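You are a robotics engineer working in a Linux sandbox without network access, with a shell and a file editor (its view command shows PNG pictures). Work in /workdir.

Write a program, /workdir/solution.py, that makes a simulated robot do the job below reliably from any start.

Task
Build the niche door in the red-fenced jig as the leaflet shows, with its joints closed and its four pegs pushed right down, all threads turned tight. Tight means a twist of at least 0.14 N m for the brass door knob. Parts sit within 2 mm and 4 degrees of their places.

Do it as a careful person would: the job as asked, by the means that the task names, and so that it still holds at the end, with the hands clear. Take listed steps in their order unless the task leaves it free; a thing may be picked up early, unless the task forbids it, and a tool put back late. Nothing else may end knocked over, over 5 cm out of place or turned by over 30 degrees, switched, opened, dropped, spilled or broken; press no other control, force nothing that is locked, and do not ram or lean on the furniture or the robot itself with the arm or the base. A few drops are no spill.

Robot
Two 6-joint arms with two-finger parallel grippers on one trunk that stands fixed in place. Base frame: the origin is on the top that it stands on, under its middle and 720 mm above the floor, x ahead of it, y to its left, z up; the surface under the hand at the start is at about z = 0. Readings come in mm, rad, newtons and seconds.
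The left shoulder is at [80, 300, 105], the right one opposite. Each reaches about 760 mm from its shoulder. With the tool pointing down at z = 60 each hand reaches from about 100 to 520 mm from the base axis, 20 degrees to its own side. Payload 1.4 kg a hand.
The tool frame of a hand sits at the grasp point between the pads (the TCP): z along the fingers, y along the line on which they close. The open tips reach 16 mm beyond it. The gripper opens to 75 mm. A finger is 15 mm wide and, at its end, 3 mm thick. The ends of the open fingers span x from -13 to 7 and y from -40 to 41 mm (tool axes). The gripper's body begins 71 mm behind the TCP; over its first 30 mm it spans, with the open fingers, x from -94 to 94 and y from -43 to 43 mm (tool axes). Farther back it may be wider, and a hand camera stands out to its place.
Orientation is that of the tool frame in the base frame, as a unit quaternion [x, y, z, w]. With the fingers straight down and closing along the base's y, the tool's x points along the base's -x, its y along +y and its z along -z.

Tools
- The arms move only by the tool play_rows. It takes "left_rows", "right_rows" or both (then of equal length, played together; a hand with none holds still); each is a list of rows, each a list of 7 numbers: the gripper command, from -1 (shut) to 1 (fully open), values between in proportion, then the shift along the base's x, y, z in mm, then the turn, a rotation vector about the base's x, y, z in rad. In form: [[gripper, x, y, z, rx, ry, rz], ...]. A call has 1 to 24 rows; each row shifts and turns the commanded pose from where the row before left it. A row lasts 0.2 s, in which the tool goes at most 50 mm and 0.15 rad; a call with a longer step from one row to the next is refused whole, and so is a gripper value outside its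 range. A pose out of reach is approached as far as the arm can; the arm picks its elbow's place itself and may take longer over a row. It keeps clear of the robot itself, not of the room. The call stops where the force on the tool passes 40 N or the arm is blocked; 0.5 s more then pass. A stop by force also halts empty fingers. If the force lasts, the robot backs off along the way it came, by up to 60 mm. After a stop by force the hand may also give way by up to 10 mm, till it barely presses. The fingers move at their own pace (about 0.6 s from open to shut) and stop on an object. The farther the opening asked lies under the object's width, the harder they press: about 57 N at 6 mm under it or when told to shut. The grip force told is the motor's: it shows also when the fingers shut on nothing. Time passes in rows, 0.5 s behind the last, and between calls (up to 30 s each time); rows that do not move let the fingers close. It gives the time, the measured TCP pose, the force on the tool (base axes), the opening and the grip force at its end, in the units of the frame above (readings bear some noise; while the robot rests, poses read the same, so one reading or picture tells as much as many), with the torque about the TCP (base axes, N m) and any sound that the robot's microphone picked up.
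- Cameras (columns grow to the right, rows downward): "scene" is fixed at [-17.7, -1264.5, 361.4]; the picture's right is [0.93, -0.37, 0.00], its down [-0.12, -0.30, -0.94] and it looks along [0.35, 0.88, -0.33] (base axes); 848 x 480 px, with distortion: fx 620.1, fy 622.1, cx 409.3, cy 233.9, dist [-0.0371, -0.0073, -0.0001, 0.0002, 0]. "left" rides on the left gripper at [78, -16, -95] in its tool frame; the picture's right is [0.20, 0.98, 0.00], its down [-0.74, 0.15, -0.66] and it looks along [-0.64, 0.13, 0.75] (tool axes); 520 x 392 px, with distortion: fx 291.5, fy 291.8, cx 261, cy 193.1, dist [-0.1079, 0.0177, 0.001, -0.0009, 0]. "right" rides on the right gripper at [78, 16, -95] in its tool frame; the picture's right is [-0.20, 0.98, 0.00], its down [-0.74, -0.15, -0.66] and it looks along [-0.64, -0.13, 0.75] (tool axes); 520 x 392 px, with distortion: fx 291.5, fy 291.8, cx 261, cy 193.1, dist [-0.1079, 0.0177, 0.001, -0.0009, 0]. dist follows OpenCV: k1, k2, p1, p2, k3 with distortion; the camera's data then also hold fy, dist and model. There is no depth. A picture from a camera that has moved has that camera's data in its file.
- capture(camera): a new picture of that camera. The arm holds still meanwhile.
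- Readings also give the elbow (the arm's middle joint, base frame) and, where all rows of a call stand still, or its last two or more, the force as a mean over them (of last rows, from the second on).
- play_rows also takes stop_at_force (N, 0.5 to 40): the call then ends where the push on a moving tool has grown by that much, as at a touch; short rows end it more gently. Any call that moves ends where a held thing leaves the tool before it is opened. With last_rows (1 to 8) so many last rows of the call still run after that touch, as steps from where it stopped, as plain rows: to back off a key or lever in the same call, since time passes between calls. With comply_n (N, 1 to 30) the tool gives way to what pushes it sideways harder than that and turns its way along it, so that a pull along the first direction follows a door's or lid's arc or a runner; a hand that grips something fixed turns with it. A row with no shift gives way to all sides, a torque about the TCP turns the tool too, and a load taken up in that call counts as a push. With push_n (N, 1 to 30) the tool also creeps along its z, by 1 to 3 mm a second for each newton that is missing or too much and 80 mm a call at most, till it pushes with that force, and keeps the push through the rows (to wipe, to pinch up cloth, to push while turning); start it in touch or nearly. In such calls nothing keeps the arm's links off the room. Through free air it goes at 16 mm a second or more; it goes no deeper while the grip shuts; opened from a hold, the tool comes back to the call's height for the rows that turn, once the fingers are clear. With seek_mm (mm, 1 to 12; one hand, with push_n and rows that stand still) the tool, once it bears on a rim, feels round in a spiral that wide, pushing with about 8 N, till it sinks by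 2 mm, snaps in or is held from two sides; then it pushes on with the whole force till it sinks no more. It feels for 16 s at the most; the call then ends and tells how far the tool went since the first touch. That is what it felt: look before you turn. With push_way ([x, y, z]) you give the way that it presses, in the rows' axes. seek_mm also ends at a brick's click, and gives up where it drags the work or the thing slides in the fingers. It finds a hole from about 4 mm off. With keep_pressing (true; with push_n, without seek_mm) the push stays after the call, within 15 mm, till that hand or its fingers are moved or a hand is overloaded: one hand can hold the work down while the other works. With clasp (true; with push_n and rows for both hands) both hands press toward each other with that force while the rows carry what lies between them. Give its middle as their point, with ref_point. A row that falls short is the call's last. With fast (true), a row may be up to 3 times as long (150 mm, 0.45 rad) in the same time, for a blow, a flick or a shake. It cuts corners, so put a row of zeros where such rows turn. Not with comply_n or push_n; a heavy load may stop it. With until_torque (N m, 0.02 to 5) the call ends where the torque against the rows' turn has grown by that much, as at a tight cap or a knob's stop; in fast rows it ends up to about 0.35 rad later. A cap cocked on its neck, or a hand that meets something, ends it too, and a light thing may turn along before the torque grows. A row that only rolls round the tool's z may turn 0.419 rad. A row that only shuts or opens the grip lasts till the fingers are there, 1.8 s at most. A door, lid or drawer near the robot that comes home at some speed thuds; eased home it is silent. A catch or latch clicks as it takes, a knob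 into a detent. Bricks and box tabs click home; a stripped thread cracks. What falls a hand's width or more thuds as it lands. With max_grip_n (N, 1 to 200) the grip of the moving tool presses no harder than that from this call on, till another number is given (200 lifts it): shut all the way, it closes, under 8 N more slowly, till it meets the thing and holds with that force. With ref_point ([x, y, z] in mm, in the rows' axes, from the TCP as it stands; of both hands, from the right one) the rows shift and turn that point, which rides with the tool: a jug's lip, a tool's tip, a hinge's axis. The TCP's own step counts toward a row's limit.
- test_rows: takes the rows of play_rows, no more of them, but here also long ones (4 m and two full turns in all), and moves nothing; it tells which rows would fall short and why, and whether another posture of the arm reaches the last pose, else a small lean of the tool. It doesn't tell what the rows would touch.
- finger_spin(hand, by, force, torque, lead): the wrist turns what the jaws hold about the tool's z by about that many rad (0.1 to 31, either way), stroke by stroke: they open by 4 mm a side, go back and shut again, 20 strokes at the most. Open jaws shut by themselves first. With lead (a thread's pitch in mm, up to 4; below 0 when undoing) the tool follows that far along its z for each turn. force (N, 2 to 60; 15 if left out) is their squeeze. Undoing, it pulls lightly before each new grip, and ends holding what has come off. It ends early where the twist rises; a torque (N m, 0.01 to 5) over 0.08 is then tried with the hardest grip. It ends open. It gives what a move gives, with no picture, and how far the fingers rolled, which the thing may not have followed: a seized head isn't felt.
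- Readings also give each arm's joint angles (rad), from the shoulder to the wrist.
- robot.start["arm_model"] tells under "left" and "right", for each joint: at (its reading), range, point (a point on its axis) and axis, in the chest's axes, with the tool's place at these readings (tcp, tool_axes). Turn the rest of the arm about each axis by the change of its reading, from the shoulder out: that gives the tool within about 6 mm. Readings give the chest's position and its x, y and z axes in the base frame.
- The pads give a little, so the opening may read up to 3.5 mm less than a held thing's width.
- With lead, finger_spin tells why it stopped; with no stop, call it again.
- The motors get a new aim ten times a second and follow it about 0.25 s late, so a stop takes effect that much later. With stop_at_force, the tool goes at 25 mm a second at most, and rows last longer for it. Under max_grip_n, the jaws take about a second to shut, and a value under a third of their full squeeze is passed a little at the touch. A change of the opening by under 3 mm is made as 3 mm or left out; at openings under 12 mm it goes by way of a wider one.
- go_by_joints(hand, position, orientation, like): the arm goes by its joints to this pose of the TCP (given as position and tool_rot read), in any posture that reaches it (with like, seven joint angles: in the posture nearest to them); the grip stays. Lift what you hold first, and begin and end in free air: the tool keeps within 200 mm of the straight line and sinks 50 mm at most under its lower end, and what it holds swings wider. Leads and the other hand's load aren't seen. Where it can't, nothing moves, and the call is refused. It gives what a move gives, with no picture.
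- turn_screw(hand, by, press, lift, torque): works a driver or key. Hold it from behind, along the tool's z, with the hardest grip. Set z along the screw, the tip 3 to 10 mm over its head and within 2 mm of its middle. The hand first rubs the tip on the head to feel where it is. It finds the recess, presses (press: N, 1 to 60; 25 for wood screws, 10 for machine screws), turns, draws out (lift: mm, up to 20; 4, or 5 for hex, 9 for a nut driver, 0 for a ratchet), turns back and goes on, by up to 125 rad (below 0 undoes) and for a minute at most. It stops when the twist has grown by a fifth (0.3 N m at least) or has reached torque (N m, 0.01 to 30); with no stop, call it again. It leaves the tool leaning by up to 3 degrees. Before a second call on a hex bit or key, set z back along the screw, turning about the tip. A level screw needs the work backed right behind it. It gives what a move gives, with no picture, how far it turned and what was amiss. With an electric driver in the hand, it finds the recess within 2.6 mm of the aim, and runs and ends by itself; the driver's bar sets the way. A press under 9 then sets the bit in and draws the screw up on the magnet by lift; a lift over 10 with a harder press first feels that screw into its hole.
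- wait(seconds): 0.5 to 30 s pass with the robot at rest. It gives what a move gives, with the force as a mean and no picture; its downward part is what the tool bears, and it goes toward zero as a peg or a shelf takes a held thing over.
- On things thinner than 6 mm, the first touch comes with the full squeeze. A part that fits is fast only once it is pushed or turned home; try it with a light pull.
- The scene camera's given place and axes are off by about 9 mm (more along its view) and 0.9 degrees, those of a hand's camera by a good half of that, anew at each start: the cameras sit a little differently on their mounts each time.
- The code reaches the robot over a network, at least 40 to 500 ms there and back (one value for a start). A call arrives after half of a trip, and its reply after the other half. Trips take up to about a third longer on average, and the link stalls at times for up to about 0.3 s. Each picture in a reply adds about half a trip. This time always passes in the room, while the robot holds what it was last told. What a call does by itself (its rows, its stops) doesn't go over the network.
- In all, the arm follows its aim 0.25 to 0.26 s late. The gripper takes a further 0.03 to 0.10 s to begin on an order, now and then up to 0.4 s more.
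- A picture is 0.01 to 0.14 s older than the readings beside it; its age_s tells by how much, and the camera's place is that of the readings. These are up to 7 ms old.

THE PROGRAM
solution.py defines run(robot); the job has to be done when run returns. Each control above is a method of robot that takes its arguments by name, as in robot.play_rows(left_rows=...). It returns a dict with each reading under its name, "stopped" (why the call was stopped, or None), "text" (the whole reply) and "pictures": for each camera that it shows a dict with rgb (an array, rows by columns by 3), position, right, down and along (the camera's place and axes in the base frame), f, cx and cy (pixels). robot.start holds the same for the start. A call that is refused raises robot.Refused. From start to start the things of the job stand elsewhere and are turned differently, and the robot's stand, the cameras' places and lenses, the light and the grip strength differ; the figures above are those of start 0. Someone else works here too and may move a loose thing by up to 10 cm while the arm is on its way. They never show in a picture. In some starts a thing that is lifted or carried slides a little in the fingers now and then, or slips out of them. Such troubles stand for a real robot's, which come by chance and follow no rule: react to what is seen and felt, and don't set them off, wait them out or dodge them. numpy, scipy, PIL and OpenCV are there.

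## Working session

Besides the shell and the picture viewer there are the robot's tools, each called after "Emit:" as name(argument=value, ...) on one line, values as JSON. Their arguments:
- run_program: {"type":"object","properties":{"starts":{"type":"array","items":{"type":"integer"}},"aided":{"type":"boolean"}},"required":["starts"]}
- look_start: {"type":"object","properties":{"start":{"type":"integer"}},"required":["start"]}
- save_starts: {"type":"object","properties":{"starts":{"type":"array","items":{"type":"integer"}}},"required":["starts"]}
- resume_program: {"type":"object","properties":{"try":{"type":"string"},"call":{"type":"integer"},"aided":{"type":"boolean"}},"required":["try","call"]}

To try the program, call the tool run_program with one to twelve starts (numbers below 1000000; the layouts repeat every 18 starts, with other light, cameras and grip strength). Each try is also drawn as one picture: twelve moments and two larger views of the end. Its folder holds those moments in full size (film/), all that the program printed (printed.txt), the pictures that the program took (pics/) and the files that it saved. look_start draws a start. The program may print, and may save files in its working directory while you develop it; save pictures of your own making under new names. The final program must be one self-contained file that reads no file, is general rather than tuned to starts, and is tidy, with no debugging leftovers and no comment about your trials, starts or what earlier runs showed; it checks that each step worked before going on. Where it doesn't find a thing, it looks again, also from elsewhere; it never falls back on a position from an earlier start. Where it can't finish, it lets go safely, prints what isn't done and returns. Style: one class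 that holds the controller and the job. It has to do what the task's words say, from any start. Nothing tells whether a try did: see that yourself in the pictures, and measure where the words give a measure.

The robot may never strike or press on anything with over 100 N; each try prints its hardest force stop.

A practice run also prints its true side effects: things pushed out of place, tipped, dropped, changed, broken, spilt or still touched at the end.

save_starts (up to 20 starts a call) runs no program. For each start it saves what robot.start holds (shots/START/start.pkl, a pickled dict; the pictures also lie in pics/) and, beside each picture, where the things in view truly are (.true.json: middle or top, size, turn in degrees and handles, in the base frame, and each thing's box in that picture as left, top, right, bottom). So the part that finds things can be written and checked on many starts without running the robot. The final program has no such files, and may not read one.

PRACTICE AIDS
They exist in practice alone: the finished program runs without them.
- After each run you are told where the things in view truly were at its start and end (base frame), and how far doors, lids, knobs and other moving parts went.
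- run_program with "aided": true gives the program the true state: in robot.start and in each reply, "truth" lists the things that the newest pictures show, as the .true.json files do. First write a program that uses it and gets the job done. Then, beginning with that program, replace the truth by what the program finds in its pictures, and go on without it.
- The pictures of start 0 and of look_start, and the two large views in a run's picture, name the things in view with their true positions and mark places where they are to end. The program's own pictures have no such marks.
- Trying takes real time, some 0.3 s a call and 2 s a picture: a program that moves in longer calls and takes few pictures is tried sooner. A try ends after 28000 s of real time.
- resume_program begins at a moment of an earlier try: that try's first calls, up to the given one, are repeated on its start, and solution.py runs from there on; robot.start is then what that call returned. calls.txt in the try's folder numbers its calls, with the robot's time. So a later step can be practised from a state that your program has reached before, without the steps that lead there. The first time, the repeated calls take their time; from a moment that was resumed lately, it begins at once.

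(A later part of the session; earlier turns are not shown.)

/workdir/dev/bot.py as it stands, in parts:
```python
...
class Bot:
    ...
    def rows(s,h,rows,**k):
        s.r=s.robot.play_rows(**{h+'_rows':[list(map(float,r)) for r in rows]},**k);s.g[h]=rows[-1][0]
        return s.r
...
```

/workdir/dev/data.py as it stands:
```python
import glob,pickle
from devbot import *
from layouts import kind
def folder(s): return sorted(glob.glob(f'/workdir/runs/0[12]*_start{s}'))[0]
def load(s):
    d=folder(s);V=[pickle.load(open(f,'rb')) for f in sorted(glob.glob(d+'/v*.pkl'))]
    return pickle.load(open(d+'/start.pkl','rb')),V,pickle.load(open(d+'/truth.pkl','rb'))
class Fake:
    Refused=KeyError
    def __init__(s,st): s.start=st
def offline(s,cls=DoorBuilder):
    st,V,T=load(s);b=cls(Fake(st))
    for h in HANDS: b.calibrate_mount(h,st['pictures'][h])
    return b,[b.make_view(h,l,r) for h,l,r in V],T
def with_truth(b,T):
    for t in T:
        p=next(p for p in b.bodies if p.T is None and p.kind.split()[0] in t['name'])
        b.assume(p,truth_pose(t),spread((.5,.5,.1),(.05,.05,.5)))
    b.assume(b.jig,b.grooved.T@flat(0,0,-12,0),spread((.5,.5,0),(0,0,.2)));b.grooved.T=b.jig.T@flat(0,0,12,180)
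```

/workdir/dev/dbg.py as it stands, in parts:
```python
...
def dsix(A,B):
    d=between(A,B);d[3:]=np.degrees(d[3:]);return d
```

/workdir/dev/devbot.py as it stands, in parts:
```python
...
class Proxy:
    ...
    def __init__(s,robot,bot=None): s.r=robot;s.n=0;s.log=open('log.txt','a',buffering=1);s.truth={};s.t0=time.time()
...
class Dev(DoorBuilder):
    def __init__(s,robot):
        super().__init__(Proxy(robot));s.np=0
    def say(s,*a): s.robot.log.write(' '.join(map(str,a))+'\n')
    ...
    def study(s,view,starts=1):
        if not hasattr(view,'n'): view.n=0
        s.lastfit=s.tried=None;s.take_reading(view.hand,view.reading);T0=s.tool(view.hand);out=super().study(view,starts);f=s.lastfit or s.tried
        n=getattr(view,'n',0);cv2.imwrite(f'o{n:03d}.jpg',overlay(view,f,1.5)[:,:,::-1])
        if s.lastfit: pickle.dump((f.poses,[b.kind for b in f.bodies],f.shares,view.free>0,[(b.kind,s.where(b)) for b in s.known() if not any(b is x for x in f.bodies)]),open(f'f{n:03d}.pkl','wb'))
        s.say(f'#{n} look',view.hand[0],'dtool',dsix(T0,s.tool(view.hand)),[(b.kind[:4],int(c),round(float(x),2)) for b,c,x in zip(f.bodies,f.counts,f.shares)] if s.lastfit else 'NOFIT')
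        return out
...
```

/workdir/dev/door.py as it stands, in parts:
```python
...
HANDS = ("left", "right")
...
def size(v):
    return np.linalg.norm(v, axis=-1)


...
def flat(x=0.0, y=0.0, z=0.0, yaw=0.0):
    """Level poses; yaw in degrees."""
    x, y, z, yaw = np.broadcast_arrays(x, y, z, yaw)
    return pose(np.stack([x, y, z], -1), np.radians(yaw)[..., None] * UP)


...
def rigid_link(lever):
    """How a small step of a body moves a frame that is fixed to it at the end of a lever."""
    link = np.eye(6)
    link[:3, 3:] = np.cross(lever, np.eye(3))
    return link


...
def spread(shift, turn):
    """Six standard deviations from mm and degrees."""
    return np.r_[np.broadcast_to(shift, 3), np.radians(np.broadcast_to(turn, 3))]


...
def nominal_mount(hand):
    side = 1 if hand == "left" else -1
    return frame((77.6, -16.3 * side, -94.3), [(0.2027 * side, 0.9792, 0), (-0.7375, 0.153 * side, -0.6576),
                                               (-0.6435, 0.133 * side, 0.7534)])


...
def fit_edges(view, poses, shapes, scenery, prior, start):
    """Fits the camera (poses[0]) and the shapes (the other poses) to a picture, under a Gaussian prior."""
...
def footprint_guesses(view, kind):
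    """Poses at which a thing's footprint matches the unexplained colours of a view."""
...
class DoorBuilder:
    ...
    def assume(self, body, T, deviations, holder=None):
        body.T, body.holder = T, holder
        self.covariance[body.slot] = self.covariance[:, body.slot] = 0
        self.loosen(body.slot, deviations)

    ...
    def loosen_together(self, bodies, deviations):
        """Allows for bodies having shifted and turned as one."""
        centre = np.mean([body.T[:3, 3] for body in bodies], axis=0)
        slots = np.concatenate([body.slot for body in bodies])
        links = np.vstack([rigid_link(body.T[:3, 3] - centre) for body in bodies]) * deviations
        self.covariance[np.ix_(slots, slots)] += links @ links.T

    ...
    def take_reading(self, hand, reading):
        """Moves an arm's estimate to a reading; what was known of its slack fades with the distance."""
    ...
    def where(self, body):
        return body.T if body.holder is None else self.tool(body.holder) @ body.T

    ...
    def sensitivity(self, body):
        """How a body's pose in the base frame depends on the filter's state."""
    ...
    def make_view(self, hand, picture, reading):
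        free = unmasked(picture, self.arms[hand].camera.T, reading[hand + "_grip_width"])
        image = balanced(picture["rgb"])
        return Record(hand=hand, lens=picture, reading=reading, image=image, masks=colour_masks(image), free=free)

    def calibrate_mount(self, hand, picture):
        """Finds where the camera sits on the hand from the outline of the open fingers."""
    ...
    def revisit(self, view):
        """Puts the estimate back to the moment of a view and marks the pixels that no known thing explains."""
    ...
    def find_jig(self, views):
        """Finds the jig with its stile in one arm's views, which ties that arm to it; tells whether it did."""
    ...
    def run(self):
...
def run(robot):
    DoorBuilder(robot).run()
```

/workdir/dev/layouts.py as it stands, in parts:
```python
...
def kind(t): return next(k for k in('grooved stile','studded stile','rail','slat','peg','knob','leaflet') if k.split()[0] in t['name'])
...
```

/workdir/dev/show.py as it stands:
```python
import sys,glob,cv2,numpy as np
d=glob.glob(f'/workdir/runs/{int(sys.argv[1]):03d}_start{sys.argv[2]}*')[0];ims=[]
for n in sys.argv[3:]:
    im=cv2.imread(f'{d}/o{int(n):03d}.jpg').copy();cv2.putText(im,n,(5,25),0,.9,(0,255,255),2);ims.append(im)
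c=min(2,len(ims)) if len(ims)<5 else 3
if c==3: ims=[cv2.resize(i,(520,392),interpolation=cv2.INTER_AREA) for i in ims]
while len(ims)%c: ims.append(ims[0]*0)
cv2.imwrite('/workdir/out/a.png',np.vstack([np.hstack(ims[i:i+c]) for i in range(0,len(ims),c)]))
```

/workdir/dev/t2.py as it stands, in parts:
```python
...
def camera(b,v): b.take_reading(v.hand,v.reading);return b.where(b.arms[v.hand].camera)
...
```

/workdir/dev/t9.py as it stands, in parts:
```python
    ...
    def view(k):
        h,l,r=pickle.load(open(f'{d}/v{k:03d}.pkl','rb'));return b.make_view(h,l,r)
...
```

View /workdir/out/a.png

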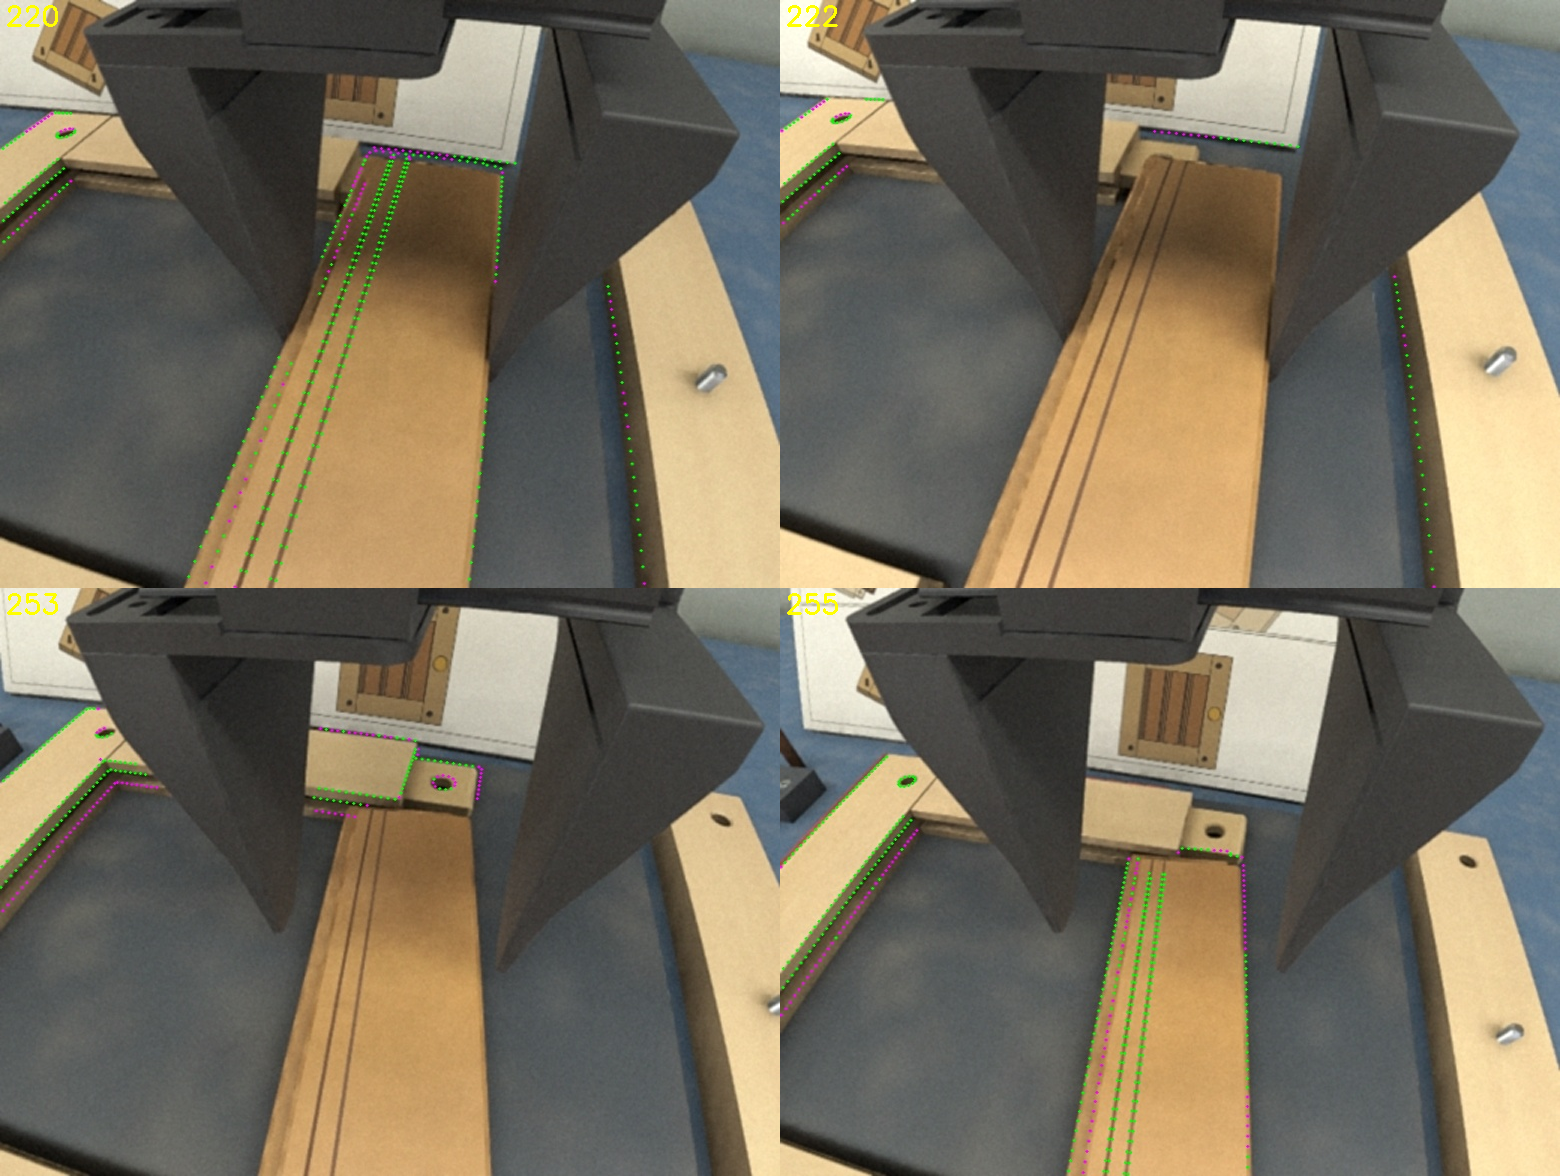

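```bash
cd /workdir; grep -v "^#[0-9]* t" runs/027_start12/log.txt | head -42 | cut -c1-200 | sed "s/[' ]\+/ /g"; cat dev/p3_vision.py
```

```text
#19 look l dtool [-3.79 -1.73 3.18 0.4 -0.34 -1.65] [( jig , 362, 0.84), ( groo , 89, 0.89)]
#17 look l dtool [ 0.6 -2.77 -3.81 0.23 -0.47 -0.89] [( jig , 289, 0.75), ( groo , 148, 0.5)]
#11 look l dtool [-0.06 0.4 -0.59 0.01 -0.13 0.45] [( jig , 440, 0.68), ( groo , 108, 0.73)]
#9 look l dtool [ 3.29 1.96 0.44 -0.16 -0.1 -0.76] [( jig , 313, 0.65), ( groo , 110, 0.64)]
#21 look l dtool [ 0.39 -0.19 0.11 0.21 0.09 -0.15] [( jig , 124, 0.94)]
 weak [( jig , 303, 0.41)]
#13 look l dtool [-0.65 0.61 1.25 0.34 -0.2 0.34] [( groo , 269, 0.57)]
 weak [( jig , 104, 0.3)]
#7 look l dtool [0. 0. 0. 0. 0. 0.] NOFIT
#15 look l dtool [-0.28 0.32 -1.3 0.37 -0.01 -0.16] [( jig , 175, 0.51)]
#23 look l dtool [0. 0. 0. 0. 0. 0.] NOFIT
#5 look l dtool [0. 0. 0. 0. 0. 0.] NOFIT
#25 look l dtool [0. 0. 0. 0. 0. 0.] NOFIT
#38 look r dtool [ 9.06 -0. -0.62 -0.45 -0.25 0.85] [( jig , 552, 0.76), ( groo , 332, 0.76)]
#40 look r dtool [-0.7 -0.33 -0.08 0.09 0.02 0.04] [( jig , 450, 0.82), ( groo , 382, 0.86)]
#36 look r dtool [ 0.35 0.51 -0.31 -0.08 0.03 -0.08] [( jig , 531, 0.79), ( groo , 276, 0.84)]
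#34 look r dtool [ 0.35 -0.46 0.34 0.07 0.17 -0.19] [( jig , 283, 0.7), ( groo , 19, 0.84)]
#42 look r dtool [ 0.11 -0.11 -0.03 -0.05 0.01 -0.01] [( jig , 74, 0.61)]
#32 look r dtool [0. 0. 0. 0. 0. 0.] NOFIT
#44 look r dtool [0. 0. 0. 0. 0. 0.] NOFIT
#30 look r dtool [0. 0. 0. 0. 0. 0.] NOFIT
#28 look r dtool [0. 0. 0. 0. 0. 0.] NOFIT
#46 look r dtool [0. 0. 0. 0. 0. 0.] NOFIT
#48 look r dtool [0. 0. 0. 0. 0. 0.] NOFIT
#19 look l dtool [-3.33 7.06 0.89 -0.24 -0.04 0.88] [( jig , 363, 0.85), ( groo , 90, 1.0), ( leaf , 62, 0.97)]
#17 look l dtool [ 0.84 -0.02 -1.13 -0.18 -0.15 -0.12] [( jig , 292, 0.74), ( groo , 150, 0.55), ( leaf , 54, 0.74)]
#38 look r dtool [ 1.25 -0.1 -0.19 0.08 0.04 0.09] [( jig , 552, 0.74), ( groo , 322, 0.75), ( leaf , 89, 0.99)]
 weak [( studded stile , 374, 0.31)]
 weak [( studded stile , 330, 0.33)]
 weak [( rail , 377, 0.24)]
 weak [( rail , 273, 0.29)]
 weak [( slat , 277, 0.5)]
#7 look l dtool [ 0.91 -0.45 0.35 0.32 0.68 0.05] [( jig , 107, 0.61), ( slat , 133, 0.94)]
#9 look l dtool [-0.29 0.32 -0.75 -0.28 -0.13 -0.03] [( jig , 312, 0.64), ( groo , 110, 0.62), ( leaf , 48, 1.0), ( slat , 66, 0.89)]
 weak [( studded stile , 250, 0.39)]
 weak [( studded stile , 250, 0.4)]
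 weak [( rail , 219, 0.31)]
 weak [( rail , 213, 0.35)]
 weak [( slat , 273, 0.44)]
 weak [( slat , 135, 0.37)]
 weak [( studded stile , 253, 0.39)]
 weak [( studded stile , 252, 0.39)]
# ---------------------------------------------------------------- edge fitting

def pixels(lens, xy):
    """Pixel positions of normalised image points."""
    x, y = xy[..., 0], xy[..., 1]
    k1, k2, p1, p2 = lens["dist"][:4]
    r = x * x + y * y
    gain = 1 + r * (k1 + r * k2)
    return np.stack([lens["f"] * (x * gain + 2 * p1 * x * y + p2 * (r + 2 * x * x)) + lens["cx"],
                     lens["fy"] * (y * gain + p1 * (r + 2 * y * y) + 2 * p2 * x * y) + lens["cy"]], -1)


def sample(image, uv, outside=0):
    uv = uv.astype(np.float32)
    return cv2.remap(image, uv[..., 0], uv[..., 1], cv2.INTER_LINEAR, borderValue=outside)


def unmasked(lens, mount, opening):
    """1 where a hand camera looks past its own gripper."""
    mask = np.zeros(lens["rgb"].shape[:2], np.uint8)
    hulls = [box((-61, 8), np.array([-1, 1]) * max(31 + opening / 2, 51), (-100, -62))]
    hulls += [np.vstack(pair) for finger in finger_sections(opening) for pair in zip(finger, finger[1:])]
    for corners in hulls:
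        seen = carry(inv(mount), corners)
        xy = seen[:, :2] / seen[:, 2:]
        xy = xy[ConvexHull(xy).vertices]
        xy = np.vstack([np.linspace(a, b, 6) for a, b in zip(xy, np.roll(xy, -1, 0))])
        cv2.fillPoly(mask, [np.round(pixels(lens, np.clip(xy, -1.2, 1.2))).astype(np.int32)], 1)
    return 1 - cv2.dilate(mask, cv2.getStructuringElement(cv2.MORPH_ELLIPSE, (5, 5))).astype(np.float32)


def cast(origin, rays, scene):
    """Distance and expected colour of what each ray hits in a scene of (shape, pose) on the table."""
    distance = np.where(rays[:, 2] < -1e-3, -origin[2] / np.minimum(rays[:, 2], -1e-3), 1e6)
    material, facing_up = np.full(len(rays), TABLE), np.ones(len(rays))
    for shape, T in scene:
        start, local = (origin - T[:3, 3]) @ T[:3, :3], rays @ T[:3, :3]
        for solid in shape.solids:
            away = solid.centre - start
            along = local @ away
            near = np.flatnonzero((away @ away - along ** 2 < solid.radius ** 2) & (along - solid.radius < distance))
            if not len(near):
                continue
            slope = local[near] @ solid.faces[:, :3].T + 1e-12
            crossing = -(solid.faces[:, :3] @ start + solid.faces[:, 3]) / slope
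            entries = np.where(slope < 0, crossing, -1e9)
            entry = entries.max(1)
            hit = (entry < np.where(slope > 0, crossing, 1e9).min(1)) & (entry > 0) & (entry < distance[near])
            distance[near[hit]], material[near[hit]] = entry[hit], solid.material
            facing_up[near[hit]] = solid.faces[entries.argmax(1)[hit], :3] @ T[2, :3]
    return distance, COLOURS[material] * (0.62 + 0.38 * np.clip(facing_up, 0, 1))[:, None]


def image_edges(camera, points, tangents):
    """Depth, normalised image point and image normal of edge points."""
    seen, along = (points - camera[:3, 3]) @ camera[:3, :3], tangents @ camera[:3, :3]
    depth = np.maximum(seen[:, 2:], 1.0)
    xy = seen[:, :2] / depth
    return depth, xy, unit((along[:, :2] - xy * along[:, 2:])[:, ::-1] * [-1, 1])


def visible_edges(view, camera, shape, T, scene):
    """Indices of a shape's edge points that should show, and the step in colour expected across each."""
    if not shape.solids:
        return np.arange(len(shape.points)), shape.contrast
    origin, points = camera[:3, 3], carry(T, shape.points)
    toward = (origin - points) @ T[:3, :3]
    a, b = (shape.face_a * toward).sum(1), (shape.face_b * toward).sum(1)
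    sharp = (a * b < 0) | ((a > 0) & (b > 0) & ((shape.face_a * shape.face_b).sum(1) < 0.55))
    depth, xy, normals = image_edges(camera, points, shape.tangents @ T[:3, :3].T)
    free = sample(view.free, pixels(view.lens, np.clip(xy, -2, 2))[None])[0] > 0.99
    shown = np.flatnonzero(sharp & free & (depth[:, 0] > 30) & (size(xy) < 1.35))
    beside = xy[shown] + np.array([-1.6, -0.15, 0.15, 1.6])[:, None, None] * normals[shown] / view.lens["f"]
    beside = beside.reshape(-1, 2)
    distance, colour = cast(origin, unit(np.c_[beside, np.ones(len(beside))]) @ camera[:3, :3].T, scene)
    distance, colour = distance.reshape(4, -1), colour.reshape(4, -1, 3)
    step = colour[2] - colour[1]
    keep = ((np.abs(distance[1:3].min(0) - size(points[shown] - origin)) < 2) & (size(step) > 15)
            & ((unit(colour[3] - colour[0]) * unit(step)).sum(1) > 0.9))
    # Where both sides show their different hues, their real brightness counts, shadows and all.
    if len(shown):
        seen = sample(view.image, pixels(view.lens, xy[shown] + np.array([-4, 4])[:, None, None] * normals[shown] / view.lens["f"]))
        hues = unit(colour[1:3])
        lit = ((unit(seen) * hues).sum(2).min(0) > 0.988) & (hues.prod(0).sum(1) < 0.975)
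        step[lit] = (seen[1] - seen[0])[lit]
    # An outline that is darker than its background is told from its shadow by hue more than by brightness.
    inward = np.where(distance[1] > distance[2], 1.0, -1.0)[:, None]
    background = unit(np.where(inward > 0, colour[1], colour[2]))
    step -= 0.6 * inward * background * np.minimum((inward * step * background).sum(1, keepdims=True), 0)
    return shown[keep], step[keep]


def match_edges(view, xy, normals, contrast, reach):
    """Searches each normal for the expected step in colour; gives the points found and their weights."""
    steps = np.arange(-np.ceil(reach.max()) - 3, np.ceil(reach.max()) + 3.1, 0.5)
    uv = pixels(view.lens, xy[:, None] + steps[:, None] * normals[:, None] / view.lens["f"])
    profile = np.einsum("nsc,nc->ns", sample(view.image, uv), unit(contrast))
    slope = (profile[:, 4:] + profile[:, 3:-1] - profile[:, 1:-3] - profile[:, :-4]) / 2
    free = sample(view.free, uv) > 0.99
    steps, share = steps[2:-2], slope / size(contrast)[:, None]
    peak = free[:, 4:] & free[:, :-4] & (slope > 4) & (share > 0.12)
    peak[:, 1:-1] &= (slope[:, 1:-1] >= slope[:, 2:]) & (slope[:, 1:-1] > slope[:, :-2])
    peak[:, [0, -1]] = False
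    score = peak * np.minimum(share, 0.7) * np.exp(-0.5 * (1.5 * steps / reach[:, None]) ** 2)
    rows, best = np.arange(len(xy)), np.clip(score.argmax(1), 1, len(steps) - 2)
    a, b, c = (slope[rows, best + k] for k in (-1, 0, 1))
    found = score[rows, best] > 1e-3
    offset = found * (steps[best] + 0.25 * (a - c) / np.minimum(a - 2 * b + c, -1e-6))
    return xy + normals * offset[:, None] / view.lens["f"], found * np.clip(b / 40, 0, 1)


def linearise(view, poses, owner, points, tangents):
    """Image points and normals of edge points, and how they move, in pixels, with the camera and the bodies."""
    camera, turns = poses[0], poses[owner, :3, :3]
    levers = np.einsum("nij,nj->ni", turns, points)
    points = levers + poses[owner, :3, 3]
    depth, xy, normals = image_edges(camera, points, np.einsum("nij,nj->ni", turns, tangents))
    slope = (np.c_[normals, -(normals * xy).sum(1)] * view.lens["f"] / depth) @ camera[:3, :3].T
    jacobian = np.zeros((len(points), len(poses), 6))
    jacobian[:, 0] = -np.c_[slope, np.cross(points - camera[:3, 3], slope)]
    jacobian[np.arange(len(points)), owner] = np.c_[slope, np.cross(levers, slope)]
    return xy, normals, jacobian.reshape(len(points), -1)


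def fit_edges(view, poses, shapes, scenery, prior, start):
    """Fits the camera (poses[0]) and the shapes (the other poses) to a picture, under a Gaussian prior."""
    step, eye, widest = start, np.eye(len(prior)), np.inf
    for limit in (30, 22, 15, 10, 6, 4, 2.5, 2):
        if limit > 1.6 * widest + 2.5:
            continue
        now = moved(poses, step.reshape(-1, 6))
        scene = list(zip(shapes, now[1:])) + scenery
        shown = [visible_edges(view, now[0], shape, T, scene) for shape, T in zip(shapes, now[1:])]
        shown, contrast = zip(*shown)
        owner = np.concatenate([np.full(len(index), k + 1) for k, index in enumerate(shown)])
        if len(owner) < 8:
            return None
        points = np.vstack([shape.points[index] for shape, index in zip(shapes, shown)])
        tangents = np.vstack([shape.tangents[index] for shape, index in zip(shapes, shown)])
        xy, normals, jacobian = linearise(view, now, owner, points, tangents)
        doubt = 3 * np.sqrt(((jacobian @ prior) * jacobian).sum(1))
        widest, reach = doubt.max(), np.clip(doubt, 2, limit)
        targets, weights = match_edges(view, xy, normals, np.vstack(contrast), reach)
        scale = np.maximum(0.4, reach / 5)
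        for _ in range(3):
            xy, normals, jacobian = linearise(view, moved(poses, step.reshape(-1, 6)), owner, points, tangents)
            miss = ((xy - targets) * normals).sum(1) * view.lens["f"]
            trust = weights / (scale ** 2 + miss ** 2) / 4
            information = jacobian.T @ (jacobian * trust[:, None])
            pull = np.linalg.solve(eye + information @ prior, information @ step - jacobian.T @ (trust * miss))
            step = prior @ pull
    miss /= np.maximum(1, 0.6 * size(jacobian[:, :3]))
    good, axis = (weights > 0) & (np.abs(miss) < 1), np.abs(tangents).argmax(1)
    counts, shares = np.bincount(owner, minlength=len(poses))[1:], np.zeros(len(shapes))
    for k in np.flatnonzero(counts):
        own = owner == k + 1
        crosswise = own & (axis != np.bincount(axis[own]).argmax())
        shares[k] = min(good[own].mean(), good[crosswise].mean() + 0.15 if crosswise.sum() >= 8 else 1)
    return Record(poses=moved(poses, step.reshape(-1, 6)), pull=pull, counts=counts, shares=shares, xy=xy, good=good,
                  support=(2 * good * np.exp(-1.5 * miss ** 2) - 1).sum() - pull @ step / 2, surprise=pull @ step,
                  gain=np.linalg.solve(eye + information @ prior, information))


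# ---------------------------------------------------------------- first guesses

CELL, UNSEEN = 4.0, -99.0
GROUND = np.stack(np.meshgrid(np.arange(20, 780, CELL), np.arange(-1020, 1020, CELL), indexing="ij"), -1)
# Things as seen from above, in layers: a colour, the heights at which it shows, and its outline as boxes.
FOOTPRINTS = {
    "jig": [("wood", (19, 29), [(-125, 125, -22.5, 22.5)]),
            ("red", (18,), [(-142, 142, 23, 44), (-146, -122, -157, 23), (122, 146, -157, 23)])],
    "leaflet": [("white", (5,), [(0, 14, -210, 210)])],
    "studded stile": [("wood", (5, 17), [(-125, 125, -22.5, 22.5)])],
    "rail": [("wood", (7, 14), [(-75, 75, -22.5, 22.5), (-107, 107, -15.5, 15.5)])],
    "slat": [("wood", (5, 14), [(-83, 83, -27, 27)])],
}
BOARDS = ("studded stile", "rail", "slat")


def balanced(rgb):
    """A hand camera's picture without its colour cast, judged by the grey body of the gripper."""
    grey = rgb[-45:-5, 215:305].mean((0, 1)) + 3
    return (rgb * (grey.mean() / grey) ** 0.65).astype(np.float32)


def colour_masks(image):
    logs = np.log(cv2.GaussianBlur(image, (0, 0), 0.8) + 3)
    warm, red, light = logs[..., 0] - logs[..., 2], logs[..., 0] - logs[..., 1], np.exp(logs.mean(-1))
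    return {"red": red > 0.45, "wood": (warm > 0.16) & (red < 0.45),
            "white": (np.abs(warm - 0.03) < 0.19) & (light > 140),
            "walnut": (warm > 0.1) & (red > 0.4 * warm) & (red < 0.45) & (light < 105),
            "brass": (warm > 0.6) & (red < 0.27 * warm)}


def project(lens, camera, points):
    """Pixel positions of points; far outside the picture where the camera cannot see them."""
    seen = (points - camera[:3, 3]) @ camera[:3, :3]
    xy = seen[..., :2] / np.maximum(seen[..., 2:], 1.0)
    return np.where(size(xy)[..., None] < 1.4, pixels(lens, np.clip(xy, -2, 2)), UNSEEN)


def sight_lines(lens, camera, uv):
    matrix = np.array([[lens["f"], 0, lens["cx"]], [0, lens["fy"], lens["cy"]], [0, 0, 1]])
    xy = cv2.undistortPoints(np.array(uv, float)[:, None], matrix, np.array(lens["dist"], float))[:, 0]
    return unit(np.c_[xy, np.ones(len(xy))]) @ camera[:3, :3].T


@cache
def template(kind, layer, yaw):
    """Weights that reward a layer's colour inside its outline and any other colour just around it."""
    boxes = FOOTPRINTS[kind][layer][2]
    half = int(size(np.abs(boxes).max(0)[[1, 2]]) / CELL) + 5
    cells = np.stack(np.meshgrid(*[np.arange(-half, half + 1) * CELL] * 2, indexing="ij"), -1)
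    x, y = np.moveaxis(cells @ flat(yaw=yaw)[:2, :2], -1, 0)
    away = np.min([np.max([x0 - x, x - x1, y0 - y, y - y1], axis=0) for x0, x1, y0, y1 in boxes], axis=0)
    inside, around = away < -1, (away > 1) & (away < 13) & ((kind != "leaflet") | (x < 0) | (np.abs(y) > 210))
    return (inside / inside.sum() - around / around.sum()).astype(np.float32)


def footprint_guesses(view, kind):
    """Poses at which a thing's footprint matches the unexplained colours of a view."""
    plans = []
    for colour, levels, _ in FOOTPRINTS[kind]:
        signs = np.where(view.masks[colour], 1, -1).astype(np.float32) * view.unexplained
        plans.append(np.min([sample(signs, project(view.lens, view.camera, np.insert(GROUND, 2, z, -1)))
                             for z in levels], axis=0) * (size(GROUND - view.camera[:2, 3]) < 720))
    marked = np.argwhere(plans[-1] > 0.5)
    if len(marked) < 100:
        return
    crop = tuple(slice(max(low - 40, 0), high + 40) for low, high in zip(marked.min(0), marked.max(0)))
    yaws = range(0, 180 if kind in BOARDS else 360, 4)
    scores = np.mean([[cv2.filter2D(plan[crop], -1, template(kind, layer, yaw), borderType=cv2.BORDER_CONSTANT)
                       for yaw in yaws] for layer, plan in enumerate(plans)], axis=0)
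    best = scores.max(0)
    for _ in range(4 if kind in BOARDS else 1):
        i, j = np.unravel_index(best.argmax(), best.shape)
        if best[i, j] > (0.35 if kind == "jig" else 0.9):
            T = flat(*GROUND[crop][i, j], 0, yaws[scores[:, i, j].argmax()])
            yield Record(kind=kind, view=view, score=best[i, j], centre=spot(T, 10 * UP),
                         poses=[T, T @ flat(yaw=180)] if kind in BOARDS else [T])
            best[(np.abs((GROUND[crop] - T[:2, 3]) @ T[:2, :2]) < (130, 35)).all(-1)] = 0


def blob_guesses(view, kind, heights):
    """Poses at which a peg or the knob, standing or lying, would explain a blob of its colour."""
    mask = view.masks["walnut" if kind == "peg" else "wood"] & (view.unexplained > 0.5)
    _, labels, stats, centres = cv2.connectedComponentsWithStats(mask.astype(np.uint8))
    origin = view.camera[:3, 3]
    for label in np.flatnonzero(stats[1:, 4] > 20) + 1:
        blob = labels == label
        along = cv2.PCACompute(np.argwhere(blob)[:, ::-1].astype(float), None)[1][0]
        rays = sight_lines(view.lens, view.camera, centres[label] + np.outer([0, 1], along))
        ray, (dx, dy, _) = rays[0], np.diff(rays / rays[:, 2:], axis=0)[0]
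        area = stats[label, 4] * ((origin[2] - 15) / ray[2] / view.lens["f"]) ** 2 * (ray @ view.camera[:3, 2]) ** 3
        fitting = 70 < area < 600 if kind == "peg" else 350 < area < 1300 and view.masks["brass"][blob].mean() > 0.25
        if ray[2] > -0.3 or not fitting:
            continue
        wide, narrow = (cv2.dilate(blob.astype(np.uint8), np.ones((width, width))) for width in (9, 5))
        alone = (view.unexplained * ~view.masks["wood"])[wide > narrow].mean()
        lying = flat(yaw=np.degrees(np.arctan2(dy, dx))) @ about(1, 90)
        poses = []
        for level in (0, PLATE_TOP, 16, RACK_TOP, 19, 28, 31):
            for turn, height in [(np.eye(4), 18), (lying, 5)][:1 + (kind == "peg")]:
                sunk = RACK_DEPTH * (level == RACK_TOP and height == 18)
                centre = origin + ray * (level + height - sunk / 2 - origin[2]) / ray[2]
                if abs(height_at(heights, centre) - level) < 0.5 and (np.abs(centre[:2] - (400, 0)) < (380, 980)).all():
                    poses.append(pose(centre - sunk / 2 * UP) @ turn @ pose(-18 * UP))
        if poses and alone > 0.3:
            yield Record(kind=kind, view=view, score=alone - ray[2], centre=spot(poses[0], 18 * UP), poses=poses)
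```

```bash
cd /workdir; ls shots | tr '\n' ' '; cat dev/t3.py; cat dev/dbg.py; sed -n '/def finger_sections/,$p' dev/p2_shapes.py; cp runs/027_start12/o000.jpg out/a.jpg 2>/dev/null; python dev/show.py 027 12 19 17 11 9
```

```text
0 1 10 11 12 13 14 15 16 17 2 3 4 5 6 7 8 9 from data import *
import time,multiprocessing as mp
VERB=os.environ.get('V')
class B(DoorBuilder):
    def debug_guess(s,g,b):
        if VERB: print('   guess',g.kind,'%.2f'%g.score,'v',g.view.i,six(g.poses[0])[[0,1,2,5]].round(),'->',b.kind,'%.0f'%b.support,six(b.T).round())
def report(b,T):
    out=[]
    if b.jig.T is None: return 'NOJIG'
    A=truth_pose([t for t in T if 'grooved' in t['name']][0])@flat(0,0,-12)@inv(b.jig.T);worst=0
    for p in b.bodies:
        if p.kind not in SHAPES or p is b.trial or p.kind=='jig' or p is b.grooved: continue
        if p.T is None: out.append('no '+p.kind);continue
        P=A@p.T;c=spot(P,(0,0,18)) if p.kind=='peg' else P[:3,3]
        pos=lambda t:np.array(t['centre'][:2]) if p.kind!='leaflet' else truth_pose(t)[:2,3]
        t=min((t for t in T if kind(t)==p.kind),key=lambda t:size(pos(t)-c[:2]));d=size(pos(t)-c[:2]);a=0 if p.kind in ROUND else wrap(heading(P)-heading(truth_pose(t)))
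        if p.kind=='peg' and abs(c[2]-t['centre'][2])>2: out.append('pegz %.0f %.0f'%(c[2],t['centre'][2]))
        if d>5 or abs(a)>3: out.append('%s %.0f %.0f'%(p.kind,d,a))
        else: worst=max(worst,d)
    return '%.1f %s %s'%(worst,[a.anchored for a in b.arms.values()],out)
def job(s):
    b,V,T=offline(s,B);t0=time.time();o=[]
    for i,v in enumerate(V): v.i=i
    for top in(11,17):
        b.examine([v for v in V if v.i%17<top]);o.append(report(b,T)+' %.0fs'%(time.time()-t0))
        if not b.missing(SHAPES): break
    print(s,' || '.join(o),flush=True)
if __name__=='__main__':
    S=list(map(int,sys.argv[1:])) or range(18,36)
    mp.Pool(2).map(job,S,1) if len(S)>1 else job(S[0])
import numpy as np,cv2,pickle
from door import *
np.set_printoptions(precision=2,suppress=True,linewidth=170)
def overlay(view,fit,s=2):
    im=cv2.resize(view.lens['rgb'],None,fx=s,fy=s,interpolation=cv2.INTER_CUBIC)
    if fit is not None:
        for (u,v),g in zip(pixels(view.lens,fit.xy),fit.good):
            cv2.circle(im,(int(((u+.5)*s-.5)*8),int(((v+.5)*s-.5)*8)),7,(0,255,0) if g else (255,0,255),-1,cv2.LINE_AA,3)
    return im[::-1,::-1]
def save(ims,f='/workdir/out/a.png',cols=2):
    ims=list(ims)
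    while len(ims)%cols: ims.append(ims[0]*0)
    cv2.imwrite(f,np.vstack([np.hstack(ims[i:i+cols]) for i in range(0,len(ims),cols)])[:,:,::-1])
def six(T):
    r=Rotation.from_matrix(T[:3,:3]).as_euler('xyz',degrees=True);return np.r_[T[:3,3],r]
def dsix(A,B):
    d=between(A,B);d[3:]=np.degrees(d[3:]);return d
def finger_sections(opening):
    return [[np.array([(x, side * (opening / 2 + y), z) for x, z in (back, front) for y in (0, thick)])
             for back, front, thick in FINGER_SECTIONS] for side in (-1, 1)]


def finger_outline(opening):
    """The open fingers' silhouette as the hand camera sees it, dark against the background."""
    lines = [((6.4, 1.68, 15.8), (7.4, 6.61, -15.4), 14, 1), ((7.4, 6.61, -15.4), (8.3, 20.15, -49.9), 20, 1),
             ((-7.75, -0.31, 11.8), (-44.1, 0.56, -36.3), 24, -1), ((6.4, 1.68, 15.8), (2.15, 0, 14.7), 1, -1)]
    rows = []
    for side in (-1, 1):
        for a, b, count, sign in lines:
            a, b = (np.array([a, b]) + [0, opening / 2, 0]) * [1, side, 1]
            rows += [(a + (b - a) * t, unit(b - a), np.full(3, -50.0 * side * sign))
                     for t in (np.arange(count) + 1) / (count + 1)]
    points, tangents, contrast = np.swapaxes(rows, 0, 1)
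    return Record(solids=[], points=points, tangents=tangents, contrast=contrast)


def hand_points(opening):
    """Points on the fingers, the gripper's body and its camera, in the tool frame."""
    sections = [s for finger in finger_sections(opening) for s in finger]
    return np.vstack(sections + [box((-94, -44, 6, 50, 94), (-43, 0, 43), (-71, -115))])


def nominal_mount(hand):
    side = 1 if hand == "left" else -1
    return frame((77.6, -16.3 * side, -94.3), [(0.2027 * side, 0.9792, 0), (-0.7375, 0.153 * side, -0.6576),
                                               (-0.6435, 0.133 * side, 0.7534)])
```

View /workdir/out/a.png

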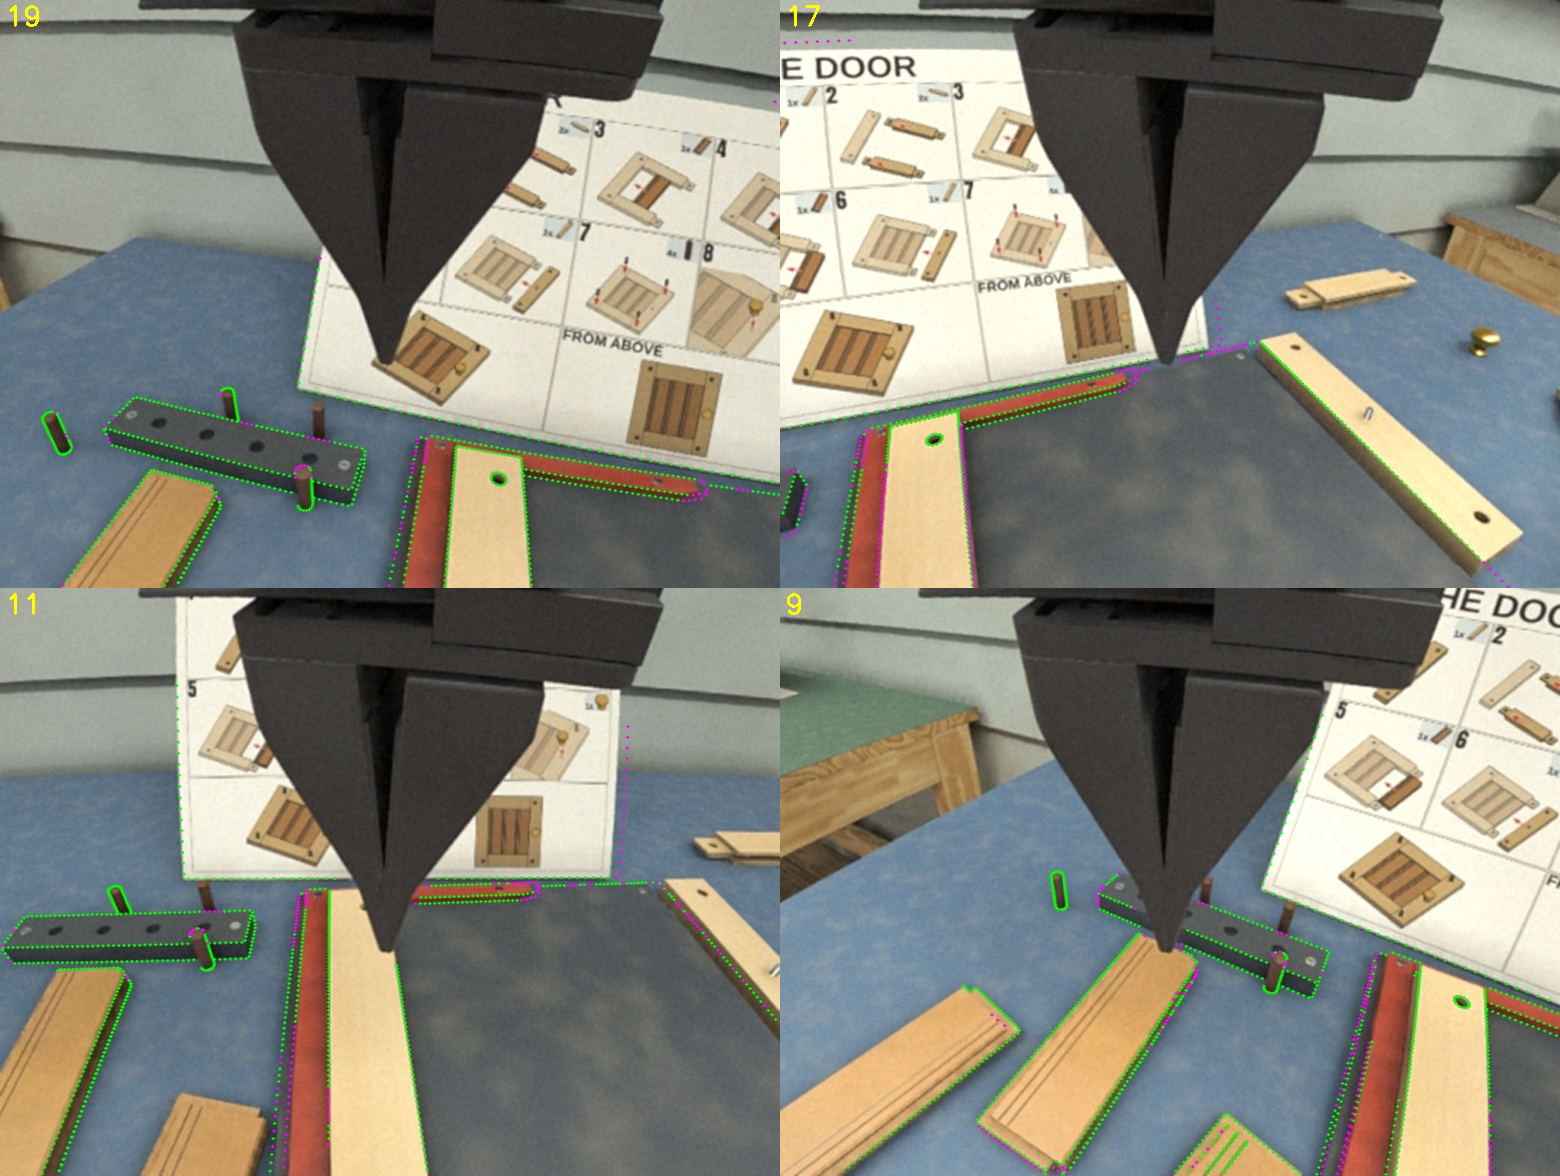

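```bash
cd /workdir; export OMP_NUM_THREADS=1 OPENBLAS_NUM_THREADS=1
# free space: drop the looping tails
for s in 1 12; do (cd runs/027_start$s; ls | grep -E '^[ovf][0-9]{4}\.' | xargs rm -f; rm -rf pics); done
cat >> dev/data.py <<'E'
def run_views(run,top=48,cls=DoorBuilder):
    """a fresh builder and the views of a run's survey"""
    d=f'/workdir/runs/{run}';s=run.split('start')[-1].split('_')[0]
    st=pickle.load(open(d+'/start.pkl' if os.path.exists(d+'/start.pkl') else f'/workdir/shots/{s}/start.pkl','rb'));b=cls(Fake(st))
    b.mounts=[b.calibrate_mount(h,st['pictures'][h]) for h in HANDS];V=[]
    for f in sorted(glob.glob(d+'/v???.pkl')):
        if int(f[-7:-4])<=top: V.append(b.make_view(*pickle.load(open(f,'rb'))));V[-1].n=int(f[-7:-4])
    return b,V
E
python - <<'E'
s=open('/workdir/dev/devbot.py').read()
s=s.replace("super().__init__(Proxy(robot));s.np=0","super().__init__(Proxy(robot));s.np=0;pickle.dump({k:({h:v[h] for h in HANDS} if k=='pictures' else v) for k,v in robot.start.items()},open('start.pkl','wb'))")
open('/workdir/dev/devbot.py','w').write(s)
E
cat > dev/t18.py <<'E'
from data import *
class B(DoorBuilder):
    def accept(s,f):
        super().accept(f);a=s.arms['left']
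        print([b.kind[:4] for b in f.bodies],f.counts,f.shares,'sup %.0f sur %.0f'%(f.support,f.surprise),np.degrees(a.error[:6]).round(1),a.error[12:15].round(1),np.degrees(a.error[15:18]).round(1),dsix(nominal_mount('left'),a.camera.T).round(1))
b,V=run_views('027_start12',cls=B);print(b.mounts)
V=[v for v in V if v.hand=='left']
b.find_jig(V)
for v in V: b.revisit(v)
for v in sorted(V,key=lambda v:size(v.camera[:2,3]-b.jig.T[:2,3])): print(v.n,end=' ');b.study(v,3)
E
cd dev; python t18.py
```

```text
['fing'] [118] [0.98] sup 100 sur 3 [ 0.  -0.  -0.  -0.  -0.  -0.1] [ 0.  0. -0.] [-0. -0. -0.] [-7.8  1.5  2.8 -0.1  0.4 -0.4]
['fing'] [118] [0.98] sup 100 sur 8 [ 0.  -0.  -0.  -0.  -0.  -0.1] [ 0.  0. -0.] [-0. -0. -0.] [-7.8  1.5  2.8 -0.1  0.4 -0.4]
[True, True]
['jig', 'groo'] [439 104] [0.62 0.91] sup 17 sur 7 [ 0.   0.   0.4 -2.7  0.7 -0. ] [-6.2 -0.  -2.4] [ 0.3 -0.1 -0. ] [-7.9  1.5  2.5 -0.1  0.4 -0.5]
19 ['jig', 'groo'] [362  89] [0.85 0.92] sup 152 sur 23 [-0.  -1.2  1.1 -1.8 -0.8 -1.3] [-3.9  0.3 -5.2] [ 1.5 -0.9  0. ] [-7.9  1.8  2.4  0.   0.4 -0.3]
17 ['jig'] [292] [0.77] sup 54 sur 23 [ 0.1 -1.3  1.4 -2.5 -1.3 -1.6] [-4.6  0.5 -7. ] [ 2.  -1.1 -0. ] [-7.7  2.2  2.3  0.1  0.3 -0.1]
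11 ['jig', 'groo'] [440 106] [0.7  0.75] sup 44 sur 8 [ 0.1 -1.4  1.5 -2.6 -1.2 -1.3] [-4.6  0.5 -7.1] [ 2.  -1.1 -0. ] [-7.7  2.2  2.3  0.1  0.3 -0.1]
9 ['jig', 'groo'] [308 111] [0.65 0.71] sup 5 sur 25 [ 0.4 -0.1  1.2 -3.3 -1.3 -1.6] [-5.8  0.9 -4.9] [ 2.  -1.5 -0.4] [-7.8  2.4  2.2  0.2  0.4  0. ]
21 ['jig'] [124] [0.94] sup 81 sur 1 [ 0.4 -0.2  1.2 -3.3 -1.3 -1.6] [-5.8  0.9 -4.8] [ 2.  -1.4 -0.4] [-7.8  2.4  2.2  0.2  0.4 -0. ]
13 ['groo'] [267] [0.58] sup -40 sur 12 [ 0.3  0.   1.2 -3.3 -1.1 -1.3] [-5.9  0.8 -4.4] [ 1.8 -1.5 -0.3] [-7.8  2.3  2.2  0.1  0.4 -0.1]
7 15 ['jig'] [174] [0.53] sup -17 sur 5 [ 0.4  0.2  1.2 -3.2 -1.2 -1.5] [-5.7  0.9 -4.8] [ 1.9 -1.8 -0.4] [-7.8  2.2  2.2  0.1  0.4 -0.1]
23 5 25 
```

```bash
cd /workdir/dev; export OMP_NUM_THREADS=1 OPENBLAS_NUM_THREADS=1
cat > t18.py <<'E'
from data import *
import time
b,V=run_views('027_start12');V=[v for v in V if v.hand=='left'];G=[]
for v in V:
    b.revisit(v);v.unexplained=v.free;G+=footprint_guesses(v,'jig')
for g in sorted(G,key=lambda g:-g.score)[:4]:
    b.take_reading('left',g.view.reading)
    b.assume(b.jig,g.poses[0],np.zeros(6));b.assume(b.grooved,b.jig.T@flat(0,0,PLATE_TOP,180),RESTING);b.loosen_together([b.jig,b.grooved],spread((15,15,0),(0,0,4)))
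    members=[b.arms['left'].camera,b.jig,b.grooved];poses=np.array([b.where(x) for x in members]);rows=np.vstack([b.sensitivity(x) for x in members]);prior=rows@b.covariance@rows.T+np.diag(np.tile(spread(0.1,0.04),3)**2)
    out=[];t=time.time()
    for k in range(30):
        start=np.linalg.cholesky(prior)@b.random.normal(size=18)*(k>0)
        seen=np.eye(6,18,6);seen[:,:6]=-rigid_link(poses[1,:3,3]-poses[0,:3,3]);start+=prior@seen.T@np.linalg.solve(seen@prior@seen.T+np.diag(spread(4,2)**2),-seen@start)
        f=fit_edges(g.view,poses,[b.jig.shape,b.grooved.shape],[],prior,start)
        if f: out.append((round(f.support),f.shares.round(2).tolist(),round(f.surprise),dsix(poses[0],f.poses[0])[2:5].round(1).tolist()))
    print(g.view.n,round(g.score,2),six(g.poses[0]).round(),'%.1fs'%(time.time()-t));print('  ',[o[0] for o in out]);print('  ',sorted(out)[::-1][:3])
E
python t18.py
```

```text
11 0.99 [316. 240.   0.   0.   0.   0.] 2.0s
   [17, 16, 15, 13, 16, 14, 15, 14, 16, 15, 15, 12, 12, 14, 17, 13, 16, 15, 15, 16, 14, 15, 14, 14, 14, 15, 13, 14, 17, 16]
   [(17, [0.63, 0.94], 6, [-6.9, 0.3, -2.2]), (17, [0.63, 0.93], 6, [-7.2, 0.3, -2.3]), (17, [0.62, 0.91], 7, [-7.9, 0.3, -2.4])]
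13 0.89 [332. 248.   0.   0.   0.   0.] 2.2s
   [195, 197, 186, 195, 194, 194, 184, 182, 194, 194, 196, 195, 186, 194, 196, 195, 194, 194, 196, 182, 195, 196, 195, 190, 191, 192, 195, 192, 195, 183]
   [(197, [0.52, 0.95], 3, [-2.8, -2.1, -1.9]), (196, [0.52, 0.95], 3, [-2.7, -2.1, -1.9]), (196, [0.52, 0.94], 3, [-2.7, -2.1, -1.9])]
9 0.74 [324. 232.   0.   0.   0.   0.] 1.9s
   [241, 240, 239, 240, 240, 240, 239, 241, 240, 240, 238, 241, 240, 239, 239, 241, 240, 240, 241, 239, 240, 239, 240, 240, 240, 239, 241, 240, 241, 240]
   [(241, [0.81, 0.99], 5, [-2.7, 0.6, -3.6]), (241, [0.81, 0.99], 5, [-2.7, 0.6, -3.6]), (241, [0.81, 0.99], 5, [-2.7, 0.6, -3.6])]
17 0.69 [328. 252.   0.   0.   0.  -4.] 1.9s
   [63, 59, 66, 66, 61, 63, 64, 62, 63, 62, 63, 64, 64, 63, 61, 63, 59, 61, 60, 61, 63, 63, 64, 64, 60, 66, 64, 63, 62, 64]
   [(66, [0.65, 0.69], 7, [-8.1, 0.7, -2.1]), (66, [0.65, 0.68], 7, [-8.1, 0.7, -2.1]), (66, [0.65, 0.68], 7, [-8.1, 0.7, -2.1])]
```

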